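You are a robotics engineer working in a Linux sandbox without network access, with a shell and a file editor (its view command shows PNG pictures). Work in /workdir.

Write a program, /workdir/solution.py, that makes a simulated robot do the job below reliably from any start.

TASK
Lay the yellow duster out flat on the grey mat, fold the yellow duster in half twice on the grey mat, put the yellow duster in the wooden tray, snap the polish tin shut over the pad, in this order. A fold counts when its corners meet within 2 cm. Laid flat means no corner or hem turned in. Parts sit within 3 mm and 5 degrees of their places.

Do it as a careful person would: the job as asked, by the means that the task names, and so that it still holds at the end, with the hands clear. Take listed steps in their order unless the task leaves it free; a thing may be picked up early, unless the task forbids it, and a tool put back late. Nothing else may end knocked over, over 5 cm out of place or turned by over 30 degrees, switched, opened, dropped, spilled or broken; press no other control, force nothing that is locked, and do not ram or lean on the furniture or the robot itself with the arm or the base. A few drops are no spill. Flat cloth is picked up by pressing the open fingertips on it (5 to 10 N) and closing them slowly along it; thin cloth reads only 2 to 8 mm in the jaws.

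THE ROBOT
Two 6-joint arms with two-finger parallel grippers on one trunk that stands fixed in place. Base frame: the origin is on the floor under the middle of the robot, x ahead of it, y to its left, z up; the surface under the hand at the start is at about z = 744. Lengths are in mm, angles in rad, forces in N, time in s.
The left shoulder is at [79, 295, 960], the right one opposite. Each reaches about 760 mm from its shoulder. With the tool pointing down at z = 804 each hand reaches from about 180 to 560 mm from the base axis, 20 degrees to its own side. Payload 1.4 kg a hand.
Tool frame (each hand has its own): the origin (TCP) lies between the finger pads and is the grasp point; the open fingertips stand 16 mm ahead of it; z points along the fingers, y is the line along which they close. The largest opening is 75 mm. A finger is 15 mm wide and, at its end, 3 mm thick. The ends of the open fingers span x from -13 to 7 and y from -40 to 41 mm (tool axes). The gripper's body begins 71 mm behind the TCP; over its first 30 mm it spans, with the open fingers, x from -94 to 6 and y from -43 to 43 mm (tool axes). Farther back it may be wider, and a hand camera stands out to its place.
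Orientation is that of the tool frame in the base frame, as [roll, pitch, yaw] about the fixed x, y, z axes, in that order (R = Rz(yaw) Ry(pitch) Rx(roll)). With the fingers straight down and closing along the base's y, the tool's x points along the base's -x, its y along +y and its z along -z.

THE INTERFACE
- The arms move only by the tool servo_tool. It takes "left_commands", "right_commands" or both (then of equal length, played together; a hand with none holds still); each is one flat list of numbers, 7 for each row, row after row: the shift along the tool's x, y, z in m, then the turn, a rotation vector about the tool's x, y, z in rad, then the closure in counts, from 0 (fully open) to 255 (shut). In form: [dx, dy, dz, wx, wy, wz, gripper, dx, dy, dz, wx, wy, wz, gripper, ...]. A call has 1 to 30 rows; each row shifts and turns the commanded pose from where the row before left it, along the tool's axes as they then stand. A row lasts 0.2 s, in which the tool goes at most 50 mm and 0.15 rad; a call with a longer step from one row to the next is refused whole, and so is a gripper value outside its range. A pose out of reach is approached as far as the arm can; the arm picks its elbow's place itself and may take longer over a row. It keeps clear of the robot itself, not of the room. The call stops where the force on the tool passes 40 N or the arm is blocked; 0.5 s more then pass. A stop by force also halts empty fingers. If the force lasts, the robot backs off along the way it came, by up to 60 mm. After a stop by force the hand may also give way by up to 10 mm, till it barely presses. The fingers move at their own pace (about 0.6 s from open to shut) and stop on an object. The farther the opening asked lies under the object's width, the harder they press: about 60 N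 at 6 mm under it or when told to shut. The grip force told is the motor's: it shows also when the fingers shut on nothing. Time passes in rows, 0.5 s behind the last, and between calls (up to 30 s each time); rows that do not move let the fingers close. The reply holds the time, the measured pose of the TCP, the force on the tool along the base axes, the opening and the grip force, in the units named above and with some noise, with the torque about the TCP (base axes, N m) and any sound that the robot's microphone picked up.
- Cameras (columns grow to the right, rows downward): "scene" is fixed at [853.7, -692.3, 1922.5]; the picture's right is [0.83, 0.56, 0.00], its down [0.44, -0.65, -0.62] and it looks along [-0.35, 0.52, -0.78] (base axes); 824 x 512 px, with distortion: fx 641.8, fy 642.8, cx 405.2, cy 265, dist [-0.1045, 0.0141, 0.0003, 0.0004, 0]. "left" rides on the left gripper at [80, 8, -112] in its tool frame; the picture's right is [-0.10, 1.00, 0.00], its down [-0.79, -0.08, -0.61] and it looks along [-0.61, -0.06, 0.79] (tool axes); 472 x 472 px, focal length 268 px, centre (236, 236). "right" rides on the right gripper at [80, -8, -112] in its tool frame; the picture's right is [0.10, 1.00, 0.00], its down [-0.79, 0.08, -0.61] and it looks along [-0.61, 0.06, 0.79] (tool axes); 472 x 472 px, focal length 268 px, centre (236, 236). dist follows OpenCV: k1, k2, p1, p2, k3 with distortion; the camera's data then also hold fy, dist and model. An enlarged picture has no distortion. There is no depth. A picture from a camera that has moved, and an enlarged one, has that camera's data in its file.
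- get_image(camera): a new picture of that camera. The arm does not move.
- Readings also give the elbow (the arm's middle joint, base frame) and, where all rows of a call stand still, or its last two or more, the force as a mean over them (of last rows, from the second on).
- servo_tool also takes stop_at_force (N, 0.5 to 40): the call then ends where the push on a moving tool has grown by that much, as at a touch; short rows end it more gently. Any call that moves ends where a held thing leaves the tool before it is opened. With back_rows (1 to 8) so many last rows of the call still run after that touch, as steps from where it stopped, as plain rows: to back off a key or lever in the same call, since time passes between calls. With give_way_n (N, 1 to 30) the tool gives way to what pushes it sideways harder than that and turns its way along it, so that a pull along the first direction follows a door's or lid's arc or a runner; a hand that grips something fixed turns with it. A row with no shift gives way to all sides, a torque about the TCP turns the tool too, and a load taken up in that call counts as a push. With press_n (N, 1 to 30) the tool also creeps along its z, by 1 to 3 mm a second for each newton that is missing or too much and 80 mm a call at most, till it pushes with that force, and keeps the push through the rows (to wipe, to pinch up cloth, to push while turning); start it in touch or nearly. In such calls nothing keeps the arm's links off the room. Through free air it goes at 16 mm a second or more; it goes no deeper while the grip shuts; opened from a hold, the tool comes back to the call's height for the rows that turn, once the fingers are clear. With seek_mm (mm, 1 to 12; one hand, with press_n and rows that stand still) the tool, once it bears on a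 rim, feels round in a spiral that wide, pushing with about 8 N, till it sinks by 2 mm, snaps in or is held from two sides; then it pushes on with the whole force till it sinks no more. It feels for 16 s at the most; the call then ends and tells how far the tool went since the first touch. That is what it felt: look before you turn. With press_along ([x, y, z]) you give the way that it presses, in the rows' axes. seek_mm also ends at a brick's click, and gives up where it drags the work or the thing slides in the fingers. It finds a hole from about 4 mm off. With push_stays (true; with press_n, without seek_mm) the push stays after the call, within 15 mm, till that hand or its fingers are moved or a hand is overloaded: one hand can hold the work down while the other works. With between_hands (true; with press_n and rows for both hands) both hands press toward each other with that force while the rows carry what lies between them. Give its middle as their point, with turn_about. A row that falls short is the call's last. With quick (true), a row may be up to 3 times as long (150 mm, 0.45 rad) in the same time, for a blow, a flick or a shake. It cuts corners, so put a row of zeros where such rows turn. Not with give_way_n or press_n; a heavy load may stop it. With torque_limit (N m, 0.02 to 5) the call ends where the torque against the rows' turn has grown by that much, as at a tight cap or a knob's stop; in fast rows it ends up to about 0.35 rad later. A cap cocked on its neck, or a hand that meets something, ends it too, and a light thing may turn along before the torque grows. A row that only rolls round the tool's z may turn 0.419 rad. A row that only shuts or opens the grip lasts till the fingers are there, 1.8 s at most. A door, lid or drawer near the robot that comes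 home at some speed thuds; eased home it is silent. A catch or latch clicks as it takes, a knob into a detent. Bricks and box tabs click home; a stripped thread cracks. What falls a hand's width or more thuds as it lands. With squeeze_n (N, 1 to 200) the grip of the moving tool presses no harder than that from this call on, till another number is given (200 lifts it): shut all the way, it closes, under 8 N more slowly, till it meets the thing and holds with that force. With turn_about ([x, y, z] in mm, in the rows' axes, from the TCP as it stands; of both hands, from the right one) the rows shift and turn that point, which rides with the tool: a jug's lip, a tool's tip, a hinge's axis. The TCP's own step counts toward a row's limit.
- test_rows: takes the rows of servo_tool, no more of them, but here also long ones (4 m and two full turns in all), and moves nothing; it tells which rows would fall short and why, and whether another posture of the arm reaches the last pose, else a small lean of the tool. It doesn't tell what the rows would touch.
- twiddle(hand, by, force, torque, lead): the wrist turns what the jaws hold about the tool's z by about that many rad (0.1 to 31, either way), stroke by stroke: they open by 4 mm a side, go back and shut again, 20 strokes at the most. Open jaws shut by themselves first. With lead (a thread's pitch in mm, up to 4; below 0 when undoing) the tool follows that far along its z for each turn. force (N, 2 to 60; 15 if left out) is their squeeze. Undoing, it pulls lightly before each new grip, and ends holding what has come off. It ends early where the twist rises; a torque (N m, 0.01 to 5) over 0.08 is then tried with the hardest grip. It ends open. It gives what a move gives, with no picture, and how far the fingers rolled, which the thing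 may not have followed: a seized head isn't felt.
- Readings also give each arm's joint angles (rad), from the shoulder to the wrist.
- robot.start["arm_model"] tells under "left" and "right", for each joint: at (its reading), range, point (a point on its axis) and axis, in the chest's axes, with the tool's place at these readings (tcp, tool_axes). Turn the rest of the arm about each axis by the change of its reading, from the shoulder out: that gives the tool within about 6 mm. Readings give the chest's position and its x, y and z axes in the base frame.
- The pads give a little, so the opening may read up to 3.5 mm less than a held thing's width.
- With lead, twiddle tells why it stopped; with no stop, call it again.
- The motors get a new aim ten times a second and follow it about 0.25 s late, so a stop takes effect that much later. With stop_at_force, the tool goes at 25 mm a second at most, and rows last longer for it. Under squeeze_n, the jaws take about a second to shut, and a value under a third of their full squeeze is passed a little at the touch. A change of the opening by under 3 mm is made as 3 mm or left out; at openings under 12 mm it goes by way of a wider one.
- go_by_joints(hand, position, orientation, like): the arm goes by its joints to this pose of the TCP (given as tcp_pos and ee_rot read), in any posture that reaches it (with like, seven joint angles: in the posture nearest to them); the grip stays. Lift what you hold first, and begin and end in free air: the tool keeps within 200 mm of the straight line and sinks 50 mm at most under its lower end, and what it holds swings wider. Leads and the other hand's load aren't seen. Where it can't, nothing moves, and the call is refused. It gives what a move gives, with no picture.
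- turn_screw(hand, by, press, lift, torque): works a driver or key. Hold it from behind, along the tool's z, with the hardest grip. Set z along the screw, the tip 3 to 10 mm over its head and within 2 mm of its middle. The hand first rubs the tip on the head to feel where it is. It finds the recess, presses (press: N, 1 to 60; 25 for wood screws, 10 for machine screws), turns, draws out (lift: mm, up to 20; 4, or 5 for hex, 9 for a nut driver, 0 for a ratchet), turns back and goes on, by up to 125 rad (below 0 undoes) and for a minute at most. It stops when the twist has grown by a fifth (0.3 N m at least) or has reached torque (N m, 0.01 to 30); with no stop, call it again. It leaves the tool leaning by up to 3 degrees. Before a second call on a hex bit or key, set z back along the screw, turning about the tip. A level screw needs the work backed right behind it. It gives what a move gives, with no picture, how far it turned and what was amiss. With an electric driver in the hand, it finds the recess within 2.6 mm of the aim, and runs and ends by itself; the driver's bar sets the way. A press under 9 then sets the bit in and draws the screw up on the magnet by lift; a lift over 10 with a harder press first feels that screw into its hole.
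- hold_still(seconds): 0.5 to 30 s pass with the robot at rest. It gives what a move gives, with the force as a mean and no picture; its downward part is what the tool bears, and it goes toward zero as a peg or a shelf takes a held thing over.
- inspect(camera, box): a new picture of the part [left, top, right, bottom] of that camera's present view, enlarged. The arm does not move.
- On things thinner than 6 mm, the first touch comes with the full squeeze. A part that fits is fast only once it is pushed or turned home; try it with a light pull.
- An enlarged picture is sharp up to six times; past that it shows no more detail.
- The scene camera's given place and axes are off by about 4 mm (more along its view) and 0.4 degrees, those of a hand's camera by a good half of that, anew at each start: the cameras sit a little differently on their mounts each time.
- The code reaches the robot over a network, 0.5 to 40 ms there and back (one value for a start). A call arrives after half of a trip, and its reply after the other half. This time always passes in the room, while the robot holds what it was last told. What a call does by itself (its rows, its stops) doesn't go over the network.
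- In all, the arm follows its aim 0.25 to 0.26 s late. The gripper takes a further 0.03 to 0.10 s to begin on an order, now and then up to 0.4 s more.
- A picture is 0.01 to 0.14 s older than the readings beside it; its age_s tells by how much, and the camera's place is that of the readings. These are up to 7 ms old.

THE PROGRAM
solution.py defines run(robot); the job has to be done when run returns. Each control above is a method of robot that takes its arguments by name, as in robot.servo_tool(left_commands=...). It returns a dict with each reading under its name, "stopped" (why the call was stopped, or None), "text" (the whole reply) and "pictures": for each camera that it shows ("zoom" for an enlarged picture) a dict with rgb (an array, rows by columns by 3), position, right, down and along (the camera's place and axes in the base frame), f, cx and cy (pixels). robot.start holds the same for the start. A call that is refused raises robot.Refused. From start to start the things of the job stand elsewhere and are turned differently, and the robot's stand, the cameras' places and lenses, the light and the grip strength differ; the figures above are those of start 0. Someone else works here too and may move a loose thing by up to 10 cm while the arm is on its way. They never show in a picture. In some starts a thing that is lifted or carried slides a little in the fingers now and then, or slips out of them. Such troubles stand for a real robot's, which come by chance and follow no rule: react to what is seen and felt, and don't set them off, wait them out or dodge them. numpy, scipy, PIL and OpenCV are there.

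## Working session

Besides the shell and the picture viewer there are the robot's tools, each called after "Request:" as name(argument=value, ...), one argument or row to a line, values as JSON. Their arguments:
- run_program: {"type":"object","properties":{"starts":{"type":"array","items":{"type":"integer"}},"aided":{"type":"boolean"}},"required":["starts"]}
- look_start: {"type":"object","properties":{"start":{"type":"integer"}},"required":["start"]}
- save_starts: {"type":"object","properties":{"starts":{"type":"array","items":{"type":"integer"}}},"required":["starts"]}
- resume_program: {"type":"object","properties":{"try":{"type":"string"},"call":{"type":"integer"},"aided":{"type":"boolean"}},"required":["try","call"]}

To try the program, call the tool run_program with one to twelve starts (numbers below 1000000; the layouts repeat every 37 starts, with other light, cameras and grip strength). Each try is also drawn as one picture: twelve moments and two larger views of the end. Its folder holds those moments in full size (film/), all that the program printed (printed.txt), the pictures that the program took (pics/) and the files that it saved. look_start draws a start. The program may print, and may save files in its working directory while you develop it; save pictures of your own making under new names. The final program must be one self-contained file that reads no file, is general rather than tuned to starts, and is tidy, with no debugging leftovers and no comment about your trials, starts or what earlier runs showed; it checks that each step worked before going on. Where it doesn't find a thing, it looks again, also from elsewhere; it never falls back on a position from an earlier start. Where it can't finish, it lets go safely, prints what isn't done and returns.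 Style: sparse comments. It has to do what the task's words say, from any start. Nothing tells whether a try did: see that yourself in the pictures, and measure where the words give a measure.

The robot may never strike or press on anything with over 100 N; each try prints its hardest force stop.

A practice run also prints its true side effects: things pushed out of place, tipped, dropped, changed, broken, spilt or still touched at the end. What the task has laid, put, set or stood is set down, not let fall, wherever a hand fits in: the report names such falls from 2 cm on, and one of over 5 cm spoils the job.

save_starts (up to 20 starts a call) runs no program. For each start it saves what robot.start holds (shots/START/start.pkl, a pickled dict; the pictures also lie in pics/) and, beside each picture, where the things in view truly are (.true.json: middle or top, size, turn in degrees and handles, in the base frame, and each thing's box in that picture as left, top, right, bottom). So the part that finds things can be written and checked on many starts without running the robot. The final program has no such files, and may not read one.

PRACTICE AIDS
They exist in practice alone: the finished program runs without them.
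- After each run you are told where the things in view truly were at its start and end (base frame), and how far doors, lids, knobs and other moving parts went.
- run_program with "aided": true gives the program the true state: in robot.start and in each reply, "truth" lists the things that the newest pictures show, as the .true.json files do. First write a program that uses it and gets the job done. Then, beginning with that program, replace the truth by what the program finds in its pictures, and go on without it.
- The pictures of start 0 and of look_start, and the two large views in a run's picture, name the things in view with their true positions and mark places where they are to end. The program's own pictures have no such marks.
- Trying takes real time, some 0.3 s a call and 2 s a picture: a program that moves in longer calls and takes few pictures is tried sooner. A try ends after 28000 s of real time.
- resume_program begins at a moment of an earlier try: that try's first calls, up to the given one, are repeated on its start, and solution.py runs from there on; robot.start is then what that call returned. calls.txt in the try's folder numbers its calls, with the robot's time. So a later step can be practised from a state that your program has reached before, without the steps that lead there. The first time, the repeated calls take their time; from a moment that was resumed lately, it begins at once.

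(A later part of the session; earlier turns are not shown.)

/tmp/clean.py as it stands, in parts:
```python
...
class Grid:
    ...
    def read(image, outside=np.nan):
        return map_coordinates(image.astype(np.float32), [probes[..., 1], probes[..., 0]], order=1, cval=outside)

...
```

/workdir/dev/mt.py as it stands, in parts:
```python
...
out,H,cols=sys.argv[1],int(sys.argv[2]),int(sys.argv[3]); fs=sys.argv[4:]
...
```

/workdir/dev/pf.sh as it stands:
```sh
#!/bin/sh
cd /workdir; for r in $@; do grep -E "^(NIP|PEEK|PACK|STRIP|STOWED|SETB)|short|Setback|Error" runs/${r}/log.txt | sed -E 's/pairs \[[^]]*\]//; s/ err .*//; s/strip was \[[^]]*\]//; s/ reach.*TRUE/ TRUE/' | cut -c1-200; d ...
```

Request:
run_program(
  starts=[104,110,103,83,90,78,75,93,106,81,98,99],
  aided=true,
)

```text
start 104: the program ran to its end; ended at 448 s after 371 calls; force stops 0; side effects: wax cloth is still touched; picture: runs/078_start104/film.png
truly, at the start (base frame, mm): yellow duster middle [357.0, -16.0, 766.0], its own corners [[317.0, 22.0, 746.0], [251.0, -62.0, 750.0], [372.0, -24.0, 792.0], [459.0, 50.0, 747.0]], 27% lying open; grey mat top [495.0, -175.0, 744.0], turned -90.0 degrees; wooden tray top [510.0, 220.0, 746.0], turned -90.0 degrees; polish tin middle [328.0, 199.0, 763.0], turned 12.0 degrees; round pad middle [346.0, 321.0, 748.0], turned 108.0 degrees; polish tin lid middle [359.0, 424.0, 746.0], turned -36.0 degrees; wooden tray middle [510.0, 220.0, 755.0], turned -90.0 degrees
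truly, at the end (base frame, mm): yellow duster middle [399.0, -209.0, 746.0], its own corners [[478.0, -388.0, 745.0], [483.0, -31.0, 752.0], [482.0, -32.0, 754.0], [479.0, -384.0, 746.0]], 49% lying open; grey mat top [495.0, -175.0, 744.0], turned -90.0 degrees; wooden tray top [510.0, 220.0, 746.0], turned -90.0 degrees; left chest side middle [495.0, -555.0, 813.0], turned -90.0 degrees; wooden tray middle [510.0, 220.0, 755.0], turned -90.0 degrees; chest partition middle [495.0, -615.0, 796.0], turned -90.0 degrees; chest cover board middle [345.0, -615.0, 757.0], turned -90.0 degrees; chest backboard middle [576.0, -615.0, 789.0], turned -90.0 degrees; board holder middle [520.0, -615.0, 751.0], turned -90.0 degrees; right chest side middle [495.0, -675.0, 813.0], turned -90.0 degrees
<run_path>.Watchdog

start 110: the program ran to its end; ended at 463 s after 393 calls; force stops 0; side effects: wax cloth is still touched; picture: runs/078_start110/film.png
truly, at the start (base frame, mm): yellow duster middle [334.0, 21.0, 762.0], its own corners [[307.0, 63.0, 745.0], [236.0, -26.0, 740.0], [392.0, 20.0, 788.0], [463.0, 112.0, 747.0]], 28% lying open; grey mat top [495.0, -125.0, 744.0], turned -90.0 degrees; wooden tray top [510.0, 270.0, 746.0], turned -90.0 degrees; polish tin middle [328.0, 242.0, 763.0], turned -99.0 degrees; round pad middle [349.0, 160.0, 748.0], turned 174.0 degrees; polish tin lid middle [317.0, 387.0, 746.0], turned -53.0 degrees; wooden tray middle [510.0, 270.0, 755.0], turned -90.0 degrees
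truly, at the end (base frame, mm): yellow duster middle [471.0, -69.0, 746.0], its own corners [[307.0, 109.0, 749.0], [313.0, -247.0, 749.0], [632.0, -243.0, 749.0], [629.0, 112.0, 748.0]], 91% lying open; grey mat top [495.0, -125.0, 744.0], turned -90.0 degrees; wooden tray top [510.0, 270.0, 746.0], turned -90.0 degrees; polish tin middle [328.0, 242.0, 763.0], turned -99.0 degrees; round pad middle [305.0, 183.0, 748.0], turned 177.0 degrees; wooden tray middle [510.0, 270.0, 755.0], turned -90.0 degrees; left chest side middle [495.0, -505.0, 813.0], turned -90.0 degrees; chest cover board middle [345.0, -565.0, 757.0], turned -90.0 degrees
<run_path>.Watchdog

start 103: the program ran to its end; ended at 419 s after 343 calls; force stops 0; side effects: wax cloth is still touched; picture: runs/078_start103/film.png
truly, at the start (base frame, mm): yellow duster middle [370.0, 11.0, 767.0], its own corners [[338.0, 49.0, 747.0], [275.0, -32.0, 756.0], [410.0, 2.0, 800.0], [467.0, 106.0, 745.0]], 23% lying open; grey mat top [445.0, -125.0, 744.0], turned -90.0 degrees; wooden tray top [460.0, 270.0, 746.0], turned -90.0 degrees; polish tin middle [266.0, 242.0, 763.0], turned 109.0 degrees; round pad middle [275.0, 166.0, 748.0], turned 174.0 degrees; polish tin lid middle [276.0, 406.0, 746.0], turned 97.0 degrees; wooden tray middle [460.0, 270.0, 755.0], turned -90.0 degrees
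truly, at the end (base frame, mm): yellow duster middle [457.0, -67.0, 746.0], its own corners [[309.0, 111.0, 752.0], [626.0, 110.0, 756.0], [629.0, -244.0, 745.0], [296.0, -228.0, 744.0]], 95% lying open; grey mat top [445.0, -125.0, 744.0], turned -90.0 degrees; wooden tray top [460.0, 270.0, 746.0], turned -90.0 degrees; round pad middle [275.0, 166.0, 748.0], turned 174.0 degrees; wooden tray middle [460.0, 270.0, 755.0], turned -90.0 degrees; left chest side middle [445.0, -505.0, 813.0], turned -90.0 degrees; chest cover board middle [295.0, -565.0, 757.0], turned -90.0 degrees; chest partition middle [445.0, -565.0, 796.0], turned -90.0 degrees; board holder middle [470.0, -565.0, 751.0], turned -90.0 degrees; chest backboard middle [526.0, -565.0, 789.0], turned -90.0 degrees; right chest side middle [445.0, -625.0, 813.0], turned -90.0 degrees
<run_path>.Watchdog

start 83: the program ran to its end; ended at 363 s after 295 calls; force stops 0; side effects: wax cloth is still touched; picture: runs/078_start83/film.png
truly, at the start (base frame, mm): yellow duster middle [345.0, 156.0, 768.0], its own corners [[300.0, 179.0, 745.0], [281.0, 69.0, 748.0], [360.0, 161.0, 791.0], [415.0, 282.0, 756.0]], 23% lying open; grey mat top [495.0, -75.0, 744.0], turned -90.0 degrees; wooden tray top [510.0, 320.0, 746.0], turned -90.0 degrees; polish tin middle [328.0, 301.0, 763.0], turned -25.0 degrees; round pad middle [285.0, 220.0, 748.0], turned -46.0 degrees; polish tin lid middle [327.0, 412.0, 746.0], turned -157.0 degrees; wooden tray middle [510.0, 320.0, 755.0], turned -90.0 degrees
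truly, at the end (base frame, mm): yellow duster middle [608.0, -12.0, 758.0], its own corners [[676.0, 154.0, 750.0], [431.0, -9.0, 753.0], [613.0, -238.0, 774.0], [668.0, 27.0, 745.0]], 43% lying open; grey mat top [495.0, -75.0, 744.0], turned -90.0 degrees; wooden tray top [510.0, 320.0, 746.0], turned -90.0 degrees; polish tin middle [328.0, 301.0, 763.0], turned -25.0 degrees; round pad middle [285.0, 220.0, 748.0], turned -46.0 degrees; polish tin lid middle [327.0, 412.0, 746.0], turned -157.0 degrees; wooden tray middle [510.0, 320.0, 755.0], turned -90.0 degrees; left chest side middle [495.0, -455.0, 813.0], turned -90.0 degrees; chest backboard middle [576.0, -515.0, 789.0], turned -90.0 degrees; board holder middle [520.0, -515.0, 751.0], turned -90.0 degrees; chest partition middle [495.0, -515.0, 796.0], turned -90.0 degrees
<run_path>.Watchdog

start 90: the program ran to its end; ended at 355 s after 292 calls; force stops 0; side effects: none; picture: runs/078_start90/film.png
truly, at the start (base frame, mm): yellow duster middle [509.0, -31.0, 765.0], its own corners [[468.0, 5.0, 748.0], [428.0, -91.0, 747.0], [493.0, -88.0, 755.0], [621.0, 87.0, 748.0]], 30% lying open; grey mat top [595.0, -125.0, 744.0], turned -90.0 degrees; wooden tray top [610.0, 270.0, 746.0], turned -90.0 degrees; polish tin middle [411.0, 404.0, 763.0], turned 100.0 degrees; round pad middle [409.0, 202.0, 748.0], turned 9.0 degrees; polish tin lid middle [410.0, 313.0, 746.0], turned 39.0 degrees; wooden tray middle [610.0, 270.0, 755.0], turned -90.0 degrees
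truly, at the end (base frame, mm): yellow duster middle [516.0, -59.0, 749.0], its own corners [[625.0, -116.0, 746.0], [618.0, -128.0, 759.0], [612.0, -115.0, 750.0], [601.0, -133.0, 746.0]], 26% lying open; grey mat top [595.0, -125.0, 744.0], turned -90.0 degrees; wooden tray top [610.0, 270.0, 746.0], turned -90.0 degrees; polish tin middle [411.0, 404.0, 763.0], turned 100.0 degrees; round pad middle [409.0, 202.0, 748.0], turned 9.0 degrees; polish tin lid middle [410.0, 313.0, 746.0], turned 39.0 degrees; wooden tray middle [610.0, 270.0, 755.0], turned -90.0 degrees
<run_path>.Watchdog

start 78: the program ran to its end; ended at 316 s after 260 calls; force stops 0; side effects: none; picture: runs/078_start78/film.png
truly, at the start (base frame, mm): yellow duster middle [446.0, -37.0, 766.0], its own corners [[408.0, 0.0, 745.0], [347.0, -96.0, 750.0], [481.0, -39.0, 785.0], [552.0, 23.0, 745.0]], 27% lying open; grey mat top [545.0, -225.0, 744.0], turned -90.0 degrees; wooden tray top [560.0, 170.0, 746.0], turned -90.0 degrees; polish tin middle [394.0, 84.0, 763.0], turned 6.0 degrees; round pad middle [335.0, 321.0, 748.0], turned 94.0 degrees; polish tin lid middle [376.0, 245.0, 746.0], turned -91.0 degrees; wooden tray middle [560.0, 170.0, 755.0], turned -90.0 degrees
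truly, at the end (base frame, mm): yellow duster middle [442.0, -78.0, 748.0], its own corners [[532.0, -160.0, 752.0], [535.0, -152.0, 745.0], [531.0, -146.0, 748.0], [532.0, -160.0, 745.0]], 26% lying open; grey mat top [545.0, -225.0, 744.0], turned -90.0 degrees; wooden tray top [560.0, 170.0, 746.0], turned -90.0 degrees; polish tin middle [394.0, 84.0, 763.0], turned 6.0 degrees; round pad middle [335.0, 321.0, 748.0], turned 94.0 degrees; polish tin lid middle [376.0, 245.0, 746.0], turned -91.0 degrees; wooden tray middle [560.0, 170.0, 755.0], turned -90.0 degrees
<run_path>.Watchdog

start 75: the program ran to its end; ended at 396 s after 333 calls; force stops 0; side effects: wax cloth is still touched; picture: runs/078_start75/film.png
truly, at the start (base frame, mm): yellow duster middle [459.0, -40.0, 766.0], its own corners [[419.0, -21.0, 749.0], [383.0, -115.0, 747.0], [460.0, -57.0, 791.0], [523.0, 47.0, 785.0]], 26% lying open; grey mat top [595.0, -225.0, 744.0], turned -90.0 degrees; wooden tray top [610.0, 170.0, 746.0], turned -90.0 degrees; polish tin middle [435.0, 135.0, 763.0], turned -71.0 degrees; round pad middle [362.0, 67.0, 748.0], turned -17.0 degrees; polish tin lid middle [422.0, 259.0, 746.0], turned -117.0 degrees; wooden tray middle [610.0, 170.0, 755.0], turned -90.0 degrees
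truly, at the end (base frame, mm): yellow duster middle [533.0, -260.0, 755.0], its own corners [[402.0, -282.0, 759.0], [492.0, -57.0, 745.0], [491.0, -167.0, 748.0], [596.0, -440.0, 747.0]], 38% lying open; grey mat top [595.0, -225.0, 744.0], turned -90.0 degrees; wooden tray top [610.0, 170.0, 746.0], turned -90.0 degrees; wooden tray middle [610.0, 170.0, 755.0], turned -90.0 degrees; left chest side middle [595.0, -605.0, 813.0], turned -90.0 degrees; chest cover board middle [445.0, -665.0, 757.0], turned -90.0 degrees; chest partition middle [595.0, -665.0, 796.0], turned -90.0 degrees; board holder middle [620.0, -665.0, 751.0], turned -90.0 degrees
<run_path>.Watchdog

start 93: the program ran to its end; ended at 464 s after 401 calls; force stops 0; side effects: wax cloth is still touched; picture: runs/078_start93/film.png
truly, at the start (base frame, mm): yellow duster middle [484.0, 108.0, 765.0], its own corners [[455.0, 147.0, 750.0], [389.0, 40.0, 748.0], [508.0, 113.0, 778.0], [587.0, 199.0, 779.0]], 25% lying open; grey mat top [595.0, -75.0, 744.0], turned -90.0 degrees; wooden tray top [610.0, 320.0, 746.0], turned -90.0 degrees; polish tin middle [400.0, 286.0, 763.0], turned -21.0 degrees; round pad middle [408.0, 207.0, 748.0], turned -90.0 degrees; polish tin lid middle [428.0, 373.0, 746.0], turned -93.0 degrees; wooden tray middle [610.0, 320.0, 755.0], turned -90.0 degrees
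truly, at the end (base frame, mm): yellow duster middle [464.0, -131.0, 747.0], its own corners [[542.0, -310.0, 751.0], [541.0, -312.0, 748.0], [553.0, 45.0, 746.0], [545.0, 39.0, 759.0]], 50% lying open; grey mat top [595.0, -75.0, 744.0], turned -90.0 degrees; wooden tray top [610.0, 320.0, 746.0], turned -90.0 degrees; polish tin middle [400.0, 286.0, 763.0], turned -21.0 degrees; round pad middle [408.0, 207.0, 748.0], turned -90.0 degrees; polish tin lid middle [428.0, 373.0, 746.0], turned -93.0 degrees; wooden tray middle [610.0, 320.0, 755.0], turned -90.0 degrees
<run_path>.Watchdog

start 106: the program ran to its end; ended at 421 s after 333 calls; force stops 17, the hardest at 58 N; side effects: wax cloth is still touched; picture: runs/078_start106/film.png
truly, at the start (base frame, mm): yellow duster middle [391.0, -41.0, 769.0], its own corners [[350.0, -20.0, 745.0], [331.0, -127.0, 752.0], [398.0, -35.0, 807.0], [433.0, 75.0, 764.0]], 20% lying open; grey mat top [545.0, -225.0, 744.0], turned -90.0 degrees; wooden tray top [560.0, 170.0, 746.0], turned -90.0 degrees; polish tin middle [387.0, 166.0, 763.0], turned 92.0 degrees; round pad middle [388.0, 82.0, 748.0], turned 175.0 degrees; polish tin lid middle [483.0, 345.0, 746.0], turned -118.0 degrees; wooden tray middle [560.0, 170.0, 755.0], turned -90.0 degrees
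truly, at the end (base frame, mm): yellow duster middle [504.0, -193.0, 768.0], its own corners [[568.0, -344.0, 745.0], [533.0, -242.0, 747.0], [504.0, -188.0, 745.0], [444.0, -116.0, 806.0]], 22% lying open; grey mat top [545.0, -225.0, 744.0], turned -90.0 degrees; wooden tray top [560.0, 170.0, 746.0], turned -90.0 degrees; polish tin middle [387.0, 166.0, 763.0], turned 92.0 degrees; polish tin lid middle [483.0, 345.0, 746.0], turned -118.0 degrees; wooden tray middle [560.0, 170.0, 755.0], turned -90.0 degrees; chest cover board middle [395.0, -665.0, 757.0], turned -90.0 degrees
<run_path>.Watchdog

start 81: the program ran to its end; ended at 417 s after 356 calls; force stops 0; side effects: wax cloth is still touched; picture: runs/078_start81/film.png
truly, at the start (base frame, mm): yellow duster middle [485.0, -1.0, 767.0], its own corners [[450.0, 29.0, 746.0], [403.0, -73.0, 754.0], [529.0, -3.0, 782.0], [588.0, 117.0, 747.0]], 27% lying open; grey mat top [595.0, -225.0, 744.0], turned -90.0 degrees; wooden tray top [610.0, 170.0, 746.0], turned -90.0 degrees; polish tin middle [400.0, 179.0, 763.0], turned -145.0 degrees; round pad middle [438.0, 97.0, 748.0], turned -66.0 degrees; polish tin lid middle [451.0, 355.0, 746.0], turned 40.0 degrees; wooden tray middle [610.0, 170.0, 755.0], turned -90.0 degrees
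truly, at the end (base frame, mm): yellow duster middle [524.0, -188.0, 750.0], its own corners [[575.0, -397.0, 745.0], [393.0, -278.0, 745.0], [464.0, -32.0, 745.0], [486.0, -120.0, 768.0]], 55% lying open; grey mat top [595.0, -225.0, 744.0], turned -90.0 degrees; wooden tray top [613.0, 185.0, 746.0], turned -92.0 degrees; round pad middle [438.0, 97.0, 748.0], turned -66.0 degrees; polish tin lid middle [451.0, 355.0, 746.0], turned 40.0 degrees; wooden tray middle [613.0, 185.0, 755.0], turned -92.0 degrees; chest cover board middle [445.0, -665.0, 757.0], turned -90.0 degrees; chest partition middle [595.0, -665.0, 796.0], turned -90.0 degrees
<run_path>.Watchdog

start 98: the program ran to its end; ended at 432 s after 366 calls; force stops 0; side effects: wax cloth is still touched; picture: runs/078_start98/film.png
truly, at the start (base frame, mm): yellow duster middle [396.0, 46.0, 768.0], its own corners [[365.0, 82.0, 745.0], [295.0, -5.0, 747.0], [381.0, 26.0, 794.0], [545.0, 107.0, 774.0]], 25% lying open; grey mat top [495.0, -175.0, 744.0], turned -90.0 degrees; wooden tray top [510.0, 220.0, 746.0], turned -90.0 degrees; polish tin middle [291.0, 237.0, 763.0], turned -133.0 degrees; round pad middle [296.0, 136.0, 748.0], turned 146.0 degrees; polish tin lid middle [387.0, 416.0, 746.0], turned -40.0 degrees; wooden tray middle [510.0, 220.0, 755.0], turned -90.0 degrees
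truly, at the end (base frame, mm): yellow duster middle [551.0, -118.0, 758.0], its own corners [[431.0, -291.0, 787.0], [653.0, -293.0, 752.0], [660.0, 54.0, 745.0], [436.0, 54.0, 782.0]], 67% lying open; grey mat top [495.0, -175.0, 744.0], turned -90.0 degrees; wooden tray top [510.0, 220.0, 746.0], turned -90.0 degrees; round pad middle [296.0, 136.0, 748.0], turned 146.0 degrees; wooden tray middle [510.0, 220.0, 755.0], turned -90.0 degrees; left chest side middle [495.0, -555.0, 813.0], turned -90.0 degrees; chest partition middle [495.0, -615.0, 796.0], turned -90.0 degrees; board holder middle [520.0, -615.0, 751.0], turned -90.0 degrees; chest cover board middle [345.0, -615.0, 757.0], turned -90.0 degrees; chest backboard middle [576.0, -615.0, 789.0], turned -90.0 degrees
<run_path>.Watchdog

start 99: the program ran to its end; ended at 344 s after 286 calls; force stops 0; side effects: wax cloth is still touched; picture: runs/078_start99/film.png
truly, at the start (base frame, mm): yellow duster middle [385.0, 90.0, 764.0], its own corners [[349.0, 134.0, 747.0], [288.0, 33.0, 744.0], [391.0, 74.0, 791.0], [497.0, 189.0, 758.0]], 26% lying open; grey mat top [545.0, -125.0, 744.0], turned -90.0 degrees; wooden tray top [560.0, 270.0, 746.0], turned -90.0 degrees; polish tin middle [389.0, 268.0, 763.0], turned -94.0 degrees; round pad middle [371.0, 198.0, 748.0], turned -109.0 degrees; polish tin lid middle [367.0, 383.0, 746.0], turned -111.0 degrees; wooden tray middle [560.0, 270.0, 755.0], turned -90.0 degrees
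truly, at the end (base frame, mm): yellow duster middle [472.0, -237.0, 757.0], its own corners [[389.0, -117.0, 745.0], [456.0, -64.0, 747.0], [503.0, -231.0, 766.0], [429.0, -304.0, 752.0]], 35% lying open; grey mat top [545.0, -125.0, 744.0], turned -90.0 degrees; wooden tray top [560.0, 270.0, 746.0], turned -90.0 degrees; polish tin middle [389.0, 268.0, 763.0], turned -94.0 degrees; round pad middle [371.0, 198.0, 748.0], turned -109.0 degrees; polish tin lid middle [367.0, 383.0, 746.0], turned -111.0 degrees; left chest side middle [545.0, -505.0, 813.0], turned -90.0 degrees; chest partition middle [545.0, -565.0, 796.0], turned -90.0 degrees; board holder middle [570.0, -565.0, 751.0], turned -90.0 degrees; chest cover board middle [395.0, -565.0, 757.0], turned -90.0 degrees; chest backboard middle [626.0, -565.0, 789.0], turned -90.0 degrees; right chest side middle [545.0, -625.0, 813.0], turned -90.0 degrees; wooden tray middle [560.0, 270.0, 755.0], turned -90.0 degrees
<run_path>.Watchdog
```

```bash
cd /workdir; cat dev/sm.py; python3 dev/sm.py 078 | cut -c1-170 | head -330
```

```text
import sys,re,glob,numpy as np
run=sys.argv[1]
for s in sys.argv[2:] or sorted((d.split('start')[1] for d in glob.glob(f'runs/{run}_start*')),key=int):
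    o=[]
    for l in open(f'runs/{run}_start{s}/log.txt'):
        w=l.split()
        if not w: continue
        m=re.search(r'TRUE (\[\[.*?\]\]) pairs (\[.*?\]) all (\d+)',l)
        if w[0]=='VARIANT': o.append(w[1]+w[2])
        elif w[0]=='TRAILED': o.append('t%d'%float(w[1])+('>' if float(w[2])>0 else ''))
        elif w[0]=='LAY': o.append('OUT' if w[1]=='out' else 'p')
        elif w[0] in('UNFOLD','RETRIEVE','TIN'): o.append(w[0])
        elif 'Watchdog' in l and 'raise' not in l or 'Error' in l or 'Refused' in l: o.append('!!'+l.strip()[-70:])
        elif w[0]=='FETCH': o.append('F'+w[2][0])
        elif w[0]=='FLAT': o.append('FLAT'+(str((np.array(eval(m.group(1)))[:,2]-744).tolist()).replace(' ','') if m else ''))
        elif w[0]=='STRIP': o.append('strip'+(str(sorted(set(np.array(m.group(2)[1:-1].split(),float).astype(int).tolist()))) if m else '')+'/d%d'%float(re.search(r'dent (\S+)',l).group(1)))
        elif w[0] in('PACK','STOWED'): o.append(w[0]+':'+(m.group(3) if m else '')+'/d%d'%float(re.search(r'dent (\S+)',l).group(1)))
        elif w[0]=='TRIM': o.append('\n     '+w[1][0]+w[2]+' '+re.sub(' +',' ',l[l.index('['):l.index('corner')].replace(', ',','))+(m.group(3) if m else ''))
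        elif w[0]=='CLAMP': o.append('clamp'+w[1]+':'+(m.group(3) if m else ''))
        elif w[0]=='PEEK' and w[3]=='raised': o.append('peel'+w[5])
        elif w[0] in('SETBACK','FAULT','GAVE'): o.append('!'+' '.join(w[1:])[:38])
    print('==',s,' '.join(o))
== 75 FF p t179> p t251 p t251 OUT OUT p t259 FT p t133 FT p !!<run_path>.Watchdog
== 78 FF p t122> p t214 OUT FLAT[5,2,2,17] strip[9, 21]/d7 peel0.00 
     r0 [-3,6,3] [-3,-8,0] [-6,-9,7] offset [ 7.4 -1.2] 16 drawA7 
     r1 [-4,6,3] [-3,-8,0] [-5,-8,7] offset [5.5 1.5] 15 drawA7 
     r2 [-3,6,3] [-2,-7,0] [-3,-7,9] offset [4. 3.] 14 drawA4 
     r3 [-4,6,3] [-3,-8,0] [-3,-8,7] offset [4.5 2.5] 15 !!<run_path>.Watchdog
== 81 FF p t82> p t148 p t-95 p t240 p FT p t75 p t253 p t-20 p FT p t160> p !!<run_path>.Watchdog
== 83 FF p t149> OUT FLAT[1,10,1,1] strip[4, 20]/d6 peel0.00 !the arm was stopped on its way UNFOLD p t185 FT p !!<run_path>.Watchdog
== 90 p t111 FT p t192 OUT FLAT[2,2,1,1] strip[3, 6]/d6 peel0.70 peel0.00 
     r0 [25,17,2] [16,5,14] [9,20,5] offset [16.5 14.8] 30 drawA7 
     r1 [25,18,0] [16,6,13] [10,20,5] offset [15. 12.6] 31 drawA7 
     r2 [25,18,0] [17,6,13] [11,20,5] offset [14.2 15.2] 31 drawB 
     r3 [24,17,0] [17,5,13] [11,18,4] offset [14. 11.7] 29 !!<run_path>.Watchdog
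== 93 FF p t118 p t240 p t241 p t249 OUT OUT p t238 OUT FLAT[1,1,1,13] strip[4, 16]/d4 !!<run_path>.Watchdog
== 98 FF p t145 FT p t62 FT p t260 p t251 OUT FLAT[1,9,1,1] strip[12, 34]/d15 !the first fold is not neat UNFOLD t240 OUT !!<run_path>.Watchdog
== 99 FF p t99 p t174 p t23 FT p t70 p t139 p t90 FT !!<run_path>.Watchdog
== 103 FF p t80 FT p t236 p t258 OUT OUT p t231> OUT OUT !!<run_path>.Watchdog
== 104 FF p t114 FT p t255 p t269> OUT OUT p t240 OUT FLAT[1,1,8,1] strip[2, 4]/d6 !!<run_path>.Watchdog
== 106 FF p t265 OUT FLAT[2,1,2,4] !the duster slipped out of the fingers p !the arm was stopped on its way p !the arm was stopped on its way p !the arm was stopped on it
== 110 FF p t92 p t256 OUT OUT p t221 OUT FLAT[1,5,5,1] strip[20, 50]/d28 !the first fold is not neat UNFOLD t251 OUT FLAT[5,5,6,4] !!<run_path>.Watchdog
```

```bash
cd /workdir; for r in 075 071; do python3 dev/sm.py $r | grep '^==' | cut -c1-200; done; ls runs | cut -c1-3 | uniq -c | tail -22 | tr '\n' ' '
```

```text
== 30 p t103 OUT OUT FLAT[1,1,4,2] strip[3]/d4 peel0.00 
== 32 FF p t172 p t239 OUT FLAT[7,7,6,14] strip[19, 20]/d9 peel0.00 
== 34 p t141 p t218 p t271> OUT OUT FLAT[1,1,3,1] strip[18, 32]/d20 !the first fold is not neat UNFOLD t108 OUT p !the duster slipped out of the fingers p t53 p FT p !the duster slipped out of the fin
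== 36 FF p t125 p t187> OUT FLAT[2,1,1,2] strip[3, 6]/d13 peel0.00 
== 38 FF p t101> p t-84 p t137 p t217 OUT OUT p t252 OUT FLAT[14,1,4,1] !the duster slipped out of the fingers p t170 FT p t-193 p t-74 p t190> p t245 OUT OUT !!<run_path>.Watchdog
== 41 FF p t66> p t138 p FT p t246 OUT FLAT[4,11,1,6] strip[6, 21]/d5 peel0.00 
== 43 p t96 FT p t217 OUT FLAT[2,2,1,1] strip[10, 12]/d3 peel0.00 
== 46 FF p t302 OUT p t186 OUT OUT p t308 OUT OUT p t249 OUT OUT p t230 OUT !the duster does not lie flat OUT OUT p t297 OUT OUT p t236 OUT !!<run_path>.Watchdog
== 47 p t149 p t220 OUT FLAT[4,1,1,1] strip[6, 7]/d3 peel0.00 
== 53 p t129 FT p t203 OUT FLAT[1,3,1,16] strip[4, 28]/d8 peel0.00 
== 56 FF p t71> p t209 p t253 OUT OUT FLAT[5,3,1,1] strip[22, 32]/d16 !the first fold is not neat UNFOLD t192 p t266 OUT FLAT[2,4,1,11] strip[5, 14]/d5 peel0.11 
== 66 p t133 p t225 OUT FLAT[4,1,1,12] strip[7, 21]/d5 peel0.00 
== 15 
      1 057       1 058       1 059       1 060       1 061       1 062       1 063       1 064       1 065       1 066       1 067       1 068       1 069       1 070       1 071       1 072       1 073       1 074      12 075       1 076       1 077      12 078 
```

```bash
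cd /workdir; for s in 78 83 93 98 104 110 103 75; do echo == $s; grep -E "^(BLUNT|STROKE|SMOOTH|LOPSIDED|FLAT|STRIP|DRAW|   slid|SURVEY.*area (0.9|1.0))" runs/078_start$s/log.txt | sed -E 's/TRUE (\[\[.*\]\]).*/\1/' | cut -c1-190; done
```

```text
== 78
SURVEY lengths [356.  344.6 347.5 355.7] dent 4.79 area 1.03 yaw -0.41 [[324, 9, 749], [321, -348, 746], [669, -345, 746], [674, -4, 761]]
SURVEY lengths [356.  344.6 347.5 355.7] dent 4.79 area 1.03 yaw -0.41 [[324, 9, 749], [321, -348, 746], [669, -345, 746], [674, -4, 761]]
BLUNT 17 0 width 10.0 tip 5.5 true [1, 1, 5]
BLUNT 18 1 width 12.5 tip 3.0 true [-1, 0, 2]
BLUNT 19 2 width 14.5 tip -1.0 true [2, 1, 2]
BLUNT 20 3 width 11.0 tip 5.5 true [-4, -5, 17]
FLAT lengths [356.  344.6 347.5 355.7] dent 4.79 area 1.03 yaw -0.41 [[324, 9, 749], [321, -348, 746], [669, -345, 746], [674, -4, 761]]
LOPSIDED left None 158.79 [[343, 11, 748], [336, -347, 748], [656, -348, 746], [661, -2, 761]]
LOPSIDED right 165.63 157.14 [[343, 11, 748], [336, -347, 748], [656, -348, 746], [661, -2, 761]]
STRIP lengths [357.  171.8 356.7 176.5] dent 7.21 flat was [356.  344.6 347.5 355.7] [[507, -28, 745], [501, -387, 745], [499, -379, 749], [504, -36, 764]]
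   slid [ 2. -3.  0.] [-2.3  0.2  5.1]
DRAW A7 [ 4.9 -4.2] [[1, 0, 0], [0, 0, 0], [1, 0, 0], [2, 1, 0]]
   slid [ 4.3 -1.5  0.1] [-5.4 -1.   8.2]
DRAW A7 [11.4  1.4] [[2, 0, 0], [3, 0, 0], [3, 1, 0], [4, 1, 2]]
   slid [ 1.3 -4.4  0.5] [3.  3.5 5.7]
DRAW A4 [ 2.1 -8.8] [[0, -2, 0], [-1, -2, 0], [-1, -3, 0], [0, -3, -2]]
== 83
SURVEY lengths [355.3 349.3 341.9 347.6] dent 5.08 area 1.01 yaw -1.82 [[298, 160, 745], [642, 139, 754], [646, -205, 745], [296, -198, 745]]
SURVEY lengths [355.3 349.3 341.9 347.6] dent 5.08 area 1.01 yaw -1.82 [[298, 160, 745], [642, 139, 754], [646, -205, 745], [296, -198, 745]]
BLUNT 14 0 width 11.5 tip 1.0 true [-1, 1, 1]
BLUNT 15 1 width 11.5 tip 2.0 true [-1, -2, 1]
BLUNT 16 2 width 11.5 tip 1.5 true [0, -4, 1]
BLUNT 17 3 width 15.5 tip -1.5 true [-5, -2, 10]
FLAT lengths [355.3 349.3 341.9 347.6] dent 5.08 area 1.01 yaw -1.82 [[298, 160, 745], [642, 139, 754], [646, -205, 745], [296, -198, 745]]
LOPSIDED left 156.72 None [[312, 161, 745], [627, 144, 754], [633, -205, 745], [311, -198, 745]]
LOPSIDED right 160.46 None [[312, 161, 745], [627, 144, 754], [633, -205, 745], [311, -198, 745]]
STRIP lengths [358.7 170.7 356.7 174.6] dent 6.01 flat was [355.3 349.3 341.9 347.6] [[491, 37, 745], [483, 23, 757], [481, -324, 747], [482, -321, 745]]
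== 93
SURVEY lengths [356.3 347.  347.1 348.3] dent 30.77 area 1.01 yaw -1.66 [[359, -196, 745], [669, -170, 767], [720, 151, 746], [369, 160, 745]]
SURVEY lengths [356.3 347.  347.1 348.3] dent 30.77 area 1.01 yaw -1.66 [[359, -196, 745], [669, -170, 767], [720, 151, 746], [369, 160, 745]]
SURVEY lengths [354.9 343.5 349.4 335.6] dent 31.98 area 0.99 yaw -1.38 [[365, -193, 745], [677, -170, 769], [725, 153, 746], [370, 157, 745]]
SMOOTH left 22.23 [395.3 -17.6]
STROKE left 30.23 15.12 8.89 70.4 [ 1.5 -2.5  8.8] 0.95
SURVEY lengths [351.3 348.3 350.  335. ] dent 32.09 area 0.99 yaw -1.67 [[363, -189, 745], [676, -169, 768], [725, 153, 746], [370, 155, 745]]
SMOOTH left 22.52 [395.3  -8. ]
STROKE left 30.52 15.26 10.63 70.4 [ 0.6 -3.   8.5] 0.89
SURVEY lengths [350.8 346.  349.9 336.6] dent 32.11 area 0.98 yaw -1.63 [[362, -187, 745], [676, -169, 768], [725, 153, 746], [370, 153, 745]]
SURVEY lengths [342.4 330.1 355.1 346.9] dent 8.77 area 0.99 yaw -4.4 [[694, -219, 745], [361, -196, 745], [368, 159, 745], [714, 132, 757]]
SMOOTH right 15.37 [ 367.2 -149.1]
STROKE right 23.37 11.69 -4.7 63.4 [ 4.2 -0.1  8.6] -0.92
SURVEY lengths [346.2 333.7 353.1 345. ] dent 7.61 area 0.99 yaw -3.97 [[693, -219, 745], [356, -197, 745], [368, 158, 745], [714, 132, 757]]
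SMOOTH right 12.46 [367.1 -94.1]
STROKE right 20.46 10.23 -0.36 60.5 [3.4 0.3 9.6] -0.78
SURVEY lengths [345.  342.8 354.  343.2] dent 7.33 area 1.0 yaw -4.07 [[693, -219, 745], [352, -197, 745], [368, 158, 745], [714, 132, 757]]
BLUNT 43 0 width 12.5 tip 6.0 true [-8, -6, 1]
BLUNT 44 1 width 12.5 tip 6.5 true [-3, -17, 1]
BLUNT 45 2 width 13.0 tip -4.0 true [-3, -10, 1]
BLUNT 46 3 width 19.5 tip -3.0 true [-5, -12, 13]
FLAT lengths [345.  342.8 354.  343.2] dent 7.33 area 1.0 yaw -4.07 [[693, -219, 745], [352, -197, 745], [368, 158, 745], [714, 132, 757]]
LOPSIDED left 166.58 156.52 [[678, -218, 745], [355, -194, 745], [381, 165, 745], [697, 134, 756]]
LOPSIDED right 171.8 153.99 [[678, -218, 745], [355, -194, 745], [381, 165, 745], [697, 134, 756]]
STRIP lengths [355.6 170.5 352.5 173.3] dent 4.52 flat was [345.  342.8 354.  343.2] [[546, -319, 751], [544, -319, 747], [555, 38, 746], [550, 31, 759]]
== 98
SURVEY lengths [355.5 344.6 342.6 351.5] dent 10.64 area 1.01 yaw 2.41 [[304, -303, 745], [650, -284, 754], [637, 64, 745], [285, 53, 745]]
SURVEY lengths [355.5 344.6 342.6 351.5] dent 10.64 area 1.01 yaw 2.41 [[304, -303, 745], [650, -284, 754], [637, 64, 745], [285, 53, 745]]
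BLUNT 30 0 width 13.5 tip 0.0 true [4, 1, 1]
BLUNT 31 1 width 11.0 tip 7.5 true [0, 0, 1]
BLUNT 32 2 width 21.0 tip -3.5 true [2, -2, 10]
BLUNT 33 3 width 24.0 tip -1.5 true [5, 4, 1]
STROKE left 50.0 29.0 22.06 71.4 [-4.7 -0.5  7.4] -0.39
BLUNT 36 3 width 20.0 tip 22.5 true [26, 17, 1]
FLAT lengths [346.9 345.8 344.2 338.9] dent 10.1 area 0.99 yaw 2.01 [[310, -288, 745], [658, -275, 753], [658, 77, 745], [309, 64, 745]]
LOPSIDED left None 163.73 [[321, -282, 745], [643, -278, 753], [650, 76, 745], [331, 76, 745]]
LOPSIDED right 162.89 159.49 [[321, -282, 745], [643, -278, 753], [650, 76, 745], [331, 76, 745]]
STRIP lengths [353.6 161.8 362.1 189.1] dent 15.73 flat was [346.9 345.8 344.2 338.9] [[491, -369, 746], [489, -376, 755], [497, -23, 745], [465, -12, 748]]
== 104
SURVEY lengths [351.2 348.9 351.2 355.2] dent 13.12 area 1.03 yaw 0.01 [[654, -293, 749], [645, 56, 756], [292, 56, 745], [304, -301, 746]]
SURVEY lengths [351.2 348.9 351.2 355.2] dent 13.12 area 1.03 yaw 0.01 [[654, -293, 749], [645, 56, 756], [292, 56, 745], [304, -301, 746]]
SURVEY lengths [348.2 329.6 354.7 353.6] dent 15.97 area 0.99 yaw -4.14 [[631, -314, 749], [644, 36, 756], [293, 60, 745], [284, -283, 745]]
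SMOOTH right 26.96 [ 319.5 -207.6]
STROKE right 34.0 17.0 -2.52 73.3 [ 5.  -0.2 10. ] -0.85
SURVEY lengths [348.  326.  353.2 355.2] dent 24.46 area 1.0 yaw -4.09 [[626, -315, 749], [644, 36, 755], [293, 60, 745], [275, -285, 745]]
SMOOTH right 19.5 [ 311.7 -148.2]
STROKE right 27.5 13.75 -1.73 67.7 [4.3 0.1 9.8] -0.83
SURVEY lengths [348.9 329.2 347.6 352. ] dent 17.22 area 0.99 yaw -4.35 [[617, -313, 749], [639, 32, 755], [293, 61, 745], [269, -286, 745]]
SURVEY lengths [347.  322.5 354.3 358.5] dent 7.14 area 0.99 yaw -3.55 [[302, -296, 745], [292, 60, 745], [645, 43, 752], [627, -309, 745]]
SMOOTH right 24.32 [ 309.4 -271.1]
STROKE right 32.32 16.16 2.71 72.4 [ 3.6  0.8 13.3] -0.97
SURVEY lengths [350.9 339.  351.8 352.5] dent 8.08 area 1.02 yaw -2.85 [[282, -294, 745], [292, 60, 745], [645, 43, 752], [627, -309, 745]]
SURVEY lengths [350.9 339.  351.8 352.5] dent 8.08 area 1.02 yaw -2.85 [[282, -294, 745], [292, 60, 745], [645, 43, 752], [627, -309, 745]]
BLUNT 40 0 width 13.5 tip 2.5 true [-9, -1, 1]
BLUNT 41 1 width 11.0 tip 8.0 true [-11, -4, 1]
BLUNT 42 2 width 11.5 tip -0.5 true [-5, -2, 1]
BLUNT 43 3 width 11.5 tip 4.0 true [-8, -1, 8]
FLAT lengths [350.9 339.  351.8 352.5] dent 8.08 area 1.02 yaw -2.85 [[282, -294, 745], [292, 60, 745], [645, 43, 752], [627, -309, 745]]
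LOPSIDED left 139.78 165.95 [[295, -297, 745], [308, 61, 745], [629, 48, 751], [616, -304, 745]]
LOPSIDED right 158.14 163.85 [[295, -297, 745], [308, 61, 745], [629, 48, 751], [616, -304, 745]]
STRIP lengths [356.  172.6 352.  176.7] dent 6.02 flat was [350.9 339.  351.8 352.5] [[480, -394, 745], [487, -37, 752], [487, -37, 754], [481, -390, 746]]
== 110
SURVEY lengths [356.1 348.6 351.  352.3] dent 41.25 area 1.02 yaw 0.81 [[646, 110, 758], [636, -224, 779], [302, -243, 745], [301, 109, 745]]
SURVEY lengths [356.6 350.4 351.1 353.5] dent 40.33 area 1.02 yaw 0.97 [[640, 112, 757], [599, -192, 766], [299, -247, 745], [294, 110, 745]]
SURVEY lengths [356.8 350.7 351.5 353.6] dent 5.92 area 1.04 yaw 0.51 [[294, 116, 745], [299, -241, 749], [652, -236, 749], [649, 114, 745]]
SURVEY lengths [356.8 350.7 351.5 353.6] dent 5.92 area 1.04 yaw 0.51 [[294, 116, 745], [299, -241, 749], [652, -236, 749], [649, 114, 745]]
BLUNT 31 0 width 11.5 tip 2.5 true [6, -7, 1]
BLUNT 32 1 width 14.0 tip -1.0 true [6, -7, 5]
BLUNT 33 2 width 16.0 tip -3.0 true [8, -8, 5]
BLUNT 34 3 width 12.0 tip -2.0 true [8, -10, 1]
FLAT lengths [356.8 350.7 351.5 353.6] dent 5.92 area 1.04 yaw 0.51 [[294, 116, 745], [299, -241, 749], [652, -236, 749], [649, 114, 745]]
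LOPSIDED left None 152.12 [[326, 128, 745], [317, -230, 749], [638, -228, 749], [623, 126, 745]]
LOPSIDED right 168.18 156.7 [[326, 128, 745], [317, -230, 749], [638, -228, 749], [623, 126, 745]]
STRIP lengths [349.2 162.4 380.6 192.1] dent 28.48 flat was [356.8 350.7 351.5 353.6] [[453, 5, 745], [487, -353, 745], [487, -373, 748], [497, -18, 747]]
SURVEY lengths [355.9 334.  350.8 339.2] dent 16.38 area 1.0 yaw 0.27 [[300, 108, 749], [301, -241, 748], [652, -242, 750], [655, 110, 748]]
SMOOTH right 19.13 [316.6 -83.3]
STROKE right 27.13 13.57 2.22 67.3 [ 2.1 -0.7  8.3] -0.78
SURVEY lengths [349.9 349.6 348.8 338. ] dent 12.9 area 1.0 yaw 0.35 [[295, 103, 749], [297, -238, 749], [648, -241, 750], [649, 108, 748]]
SMOOTH right 15.73 [308.6 -80.3]
STROKE right 23.73 11.87 3.23 63.1 [ 3.3  1.6 10.2] -0.85
SURVEY lengths [347.8 350.3 348.7 338.6] dent 12.78 area 1.0 yaw 0.65 [[291, 101, 749], [295, -238, 749], [647, -241, 750], [646, 108, 748]]
BLUNT 56 0 width 8.5 tip 13.5 true [-7, -12, 5]
BLUNT 57 1 width 14.5 tip -2.0 true [4, -3, 5]
BLUNT 58 2 width 18.0 tip -4.5 true [6, -9, 6]
BLUNT 59 3 width 9.5 tip 0.5 true [9, -9, 4]
FLAT lengths [347.8 350.3 348.7 338.6] dent 12.78 area 1.0 yaw 0.65 [[291, 101, 749], [295, -238, 749], [647, -241, 750], [646, 108, 748]]
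== 103
SURVEY lengths [356.9 357.3 344.8 296.5] dent 20.97 area 0.95 yaw -0.99 [[658, 103, 747], [341, 104, 745], [302, -243, 749], [654, -247, 750]]
SMOOTH left 36.71 [341.6  31.3]
STROKE left 34.0 17.0 2.43 73.2 [ 4.7 -0.4 10.5] -0.78
SURVEY lengths [351.7 340.8 344.7 312.6] dent 13.24 area 0.94 yaw 0.72 [[639, 112, 745], [330, 105, 745], [301, -243, 750], [648, -238, 750]]
SMOOTH left 34.96 [325.6 -47.2]
STROKE left 34.0 17.0 2.97 73.7 [ 6.1 -0.4 10.2] -1.01
SURVEY lengths [350.7 343.3 339.3 305.7] dent 7.23 area 0.93 yaw 1.16 [[621, 111, 746], [328, 106, 747], [285, -243, 748], [630, -232, 750]]
SURVEY lengths [349.4 315.2 350.9 318.5] dent 26.94 area 0.94 yaw 3.57 [[630, 125, 747], [335, 104, 749], [305, -242, 749], [655, -226, 750]]
SMOOTH right 33.56 [325.6 -99.5]
STROKE right 34.0 17.0 -0.34 73.3 [ 5.2  1.3 11.8] -0.76
SURVEY lengths [348.8 320.2 340.6 310.2] dent 15.26 area 0.91 yaw 2.96 [[615, 117, 748], [330, 102, 756], [295, -240, 752], [634, -228, 750]]
SURVEY lengths [350.9 345.8 348.2 322.8] dent 26.16 area 0.98 yaw -0.95 [[303, 109, 745], [654, 107, 756], [652, -246, 745], [317, -228, 745]]
SMOOTH right 26.07 [327.7 -65.3]
STROKE right 34.0 17.0 0.96 73.9 [ 4.9 -0.5 11.2] -0.86
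SURVEY lengths [349.9 343.1 342.1 323.6] dent 21.37 area 0.97 yaw -0.84 [[295, 110, 745], [644, 104, 756], [642, -243, 745], [311, -229, 745]]
SMOOTH right 20.59 [311.6 -99.1]
STROKE right 28.59 14.29 -3.24 68.0 [5.5 0.4 9.8] -0.89
SURVEY lengths [350.9 343.4 340.1 323.4] dent 11.93 area 0.97 yaw -1.49 [[288, 111, 745], [636, 100, 756], [629, -245, 745], [296, -228, 745]]
== 75
SURVEY lengths [357.7 356.1 352.6 309.8] dent 13.7 area 0.98 yaw 3.83 [[704, 27, 749], [726, -326, 745], [376, -351, 745], [407, -9, 755]]
SMOOTH left 45.3 [407.3  -5.2]
STROKE left 34.0 17.0 1.35 73.2 [ 5.9 -0.7 11.3] -0.83
SURVEY lengths [357.6 352.3 354.7 301.2] dent 12.03 area 0.97 yaw 6.76 [[683, 39, 750], [725, -311, 745], [376, -351, 745], [382, -5, 752]]
SMOOTH right 36.33 [ 389.8 -106.9]
STROKE right 34.0 17.0 0.3 73.8 [ 5.1  2.1 10.8] -0.89
SURVEY lengths [352.9 354.8 352.4 319.2] dent 10.24 area 0.99 yaw 7.24 [[678, 39, 750], [724, -310, 745], [375, -354, 745], [377, -8, 753]]
SURVEY lengths [384.6 358.2 352.7 207.6] dent 99.35 area 0.95 yaw 5.06 [[693, 36, 750], [724, -316, 745], [371, -339, 745], [405, 6, 751]]
```

```bash
cd /workdir; cat dev/mt.py; cat > dev/tv.py <<'E'
import sys,re,glob
run=sys.argv[1]; out=[]
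for d in sorted(glob.glob(f'runs/{run}_start*')):
    L=open(d+'/log.txt').read().split('\n'); t=None; last=None
    for l in L:
        w=l.split()
        if not w: continue
        if w[0]=='TRAILED': t=float(w[1])
        if w[0]=='VIEW': last=w[1]
        if w[0] in('LAY','FETCH') and t is not None:
            if t>=float(sys.argv[2]) and (w[1]=='out')==(sys.argv[3]=='ok'): out.append(f'{d}/v{int(last):02d}.jpg')
            t=None
print(' '.join(out))
E
F=$(python3 dev/tv.py 078 200 bad); echo $F; python3 dev/mt.py /tmp/a.jpg 380 5 $F
```

```text
import sys,glob,cv2,numpy as np,os
# mt.py out H cols files...
out,H,cols=sys.argv[1],int(sys.argv[2]),int(sys.argv[3]); fs=sys.argv[4:]
ims=[]
for f in fs:
    i=cv2.imread(f); i=cv2.resize(i,(int(i.shape[1]*H/i.shape[0]),H),interpolation=cv2.INTER_AREA)
    cv2.putText(i,f.replace('runs/','').replace('start','').replace('.jpg','').replace('.png',''),(3,14),0,.45,(255,255,255),1); ims.append(i)
rows=[np.hstack(ims[i:i+cols]) for i in range(0,len(ims),cols)]
W=max(r.shape[1] for r in rows)
cv2.imwrite(out,np.vstack([np.pad(r,((0,0),(0,W-r.shape[1]),(0,0))) for r in rows]))
runs/078_start103/v13.jpg runs/078_start104/v13.jpg runs/078_start75/v11.jpg runs/078_start75/v31.jpg runs/078_start81/v19.jpg runs/078_start81/v29.jpg runs/078_start93/v11.jpg runs/078_start93/v15.jpg runs/078_start98/v20.jpg
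```

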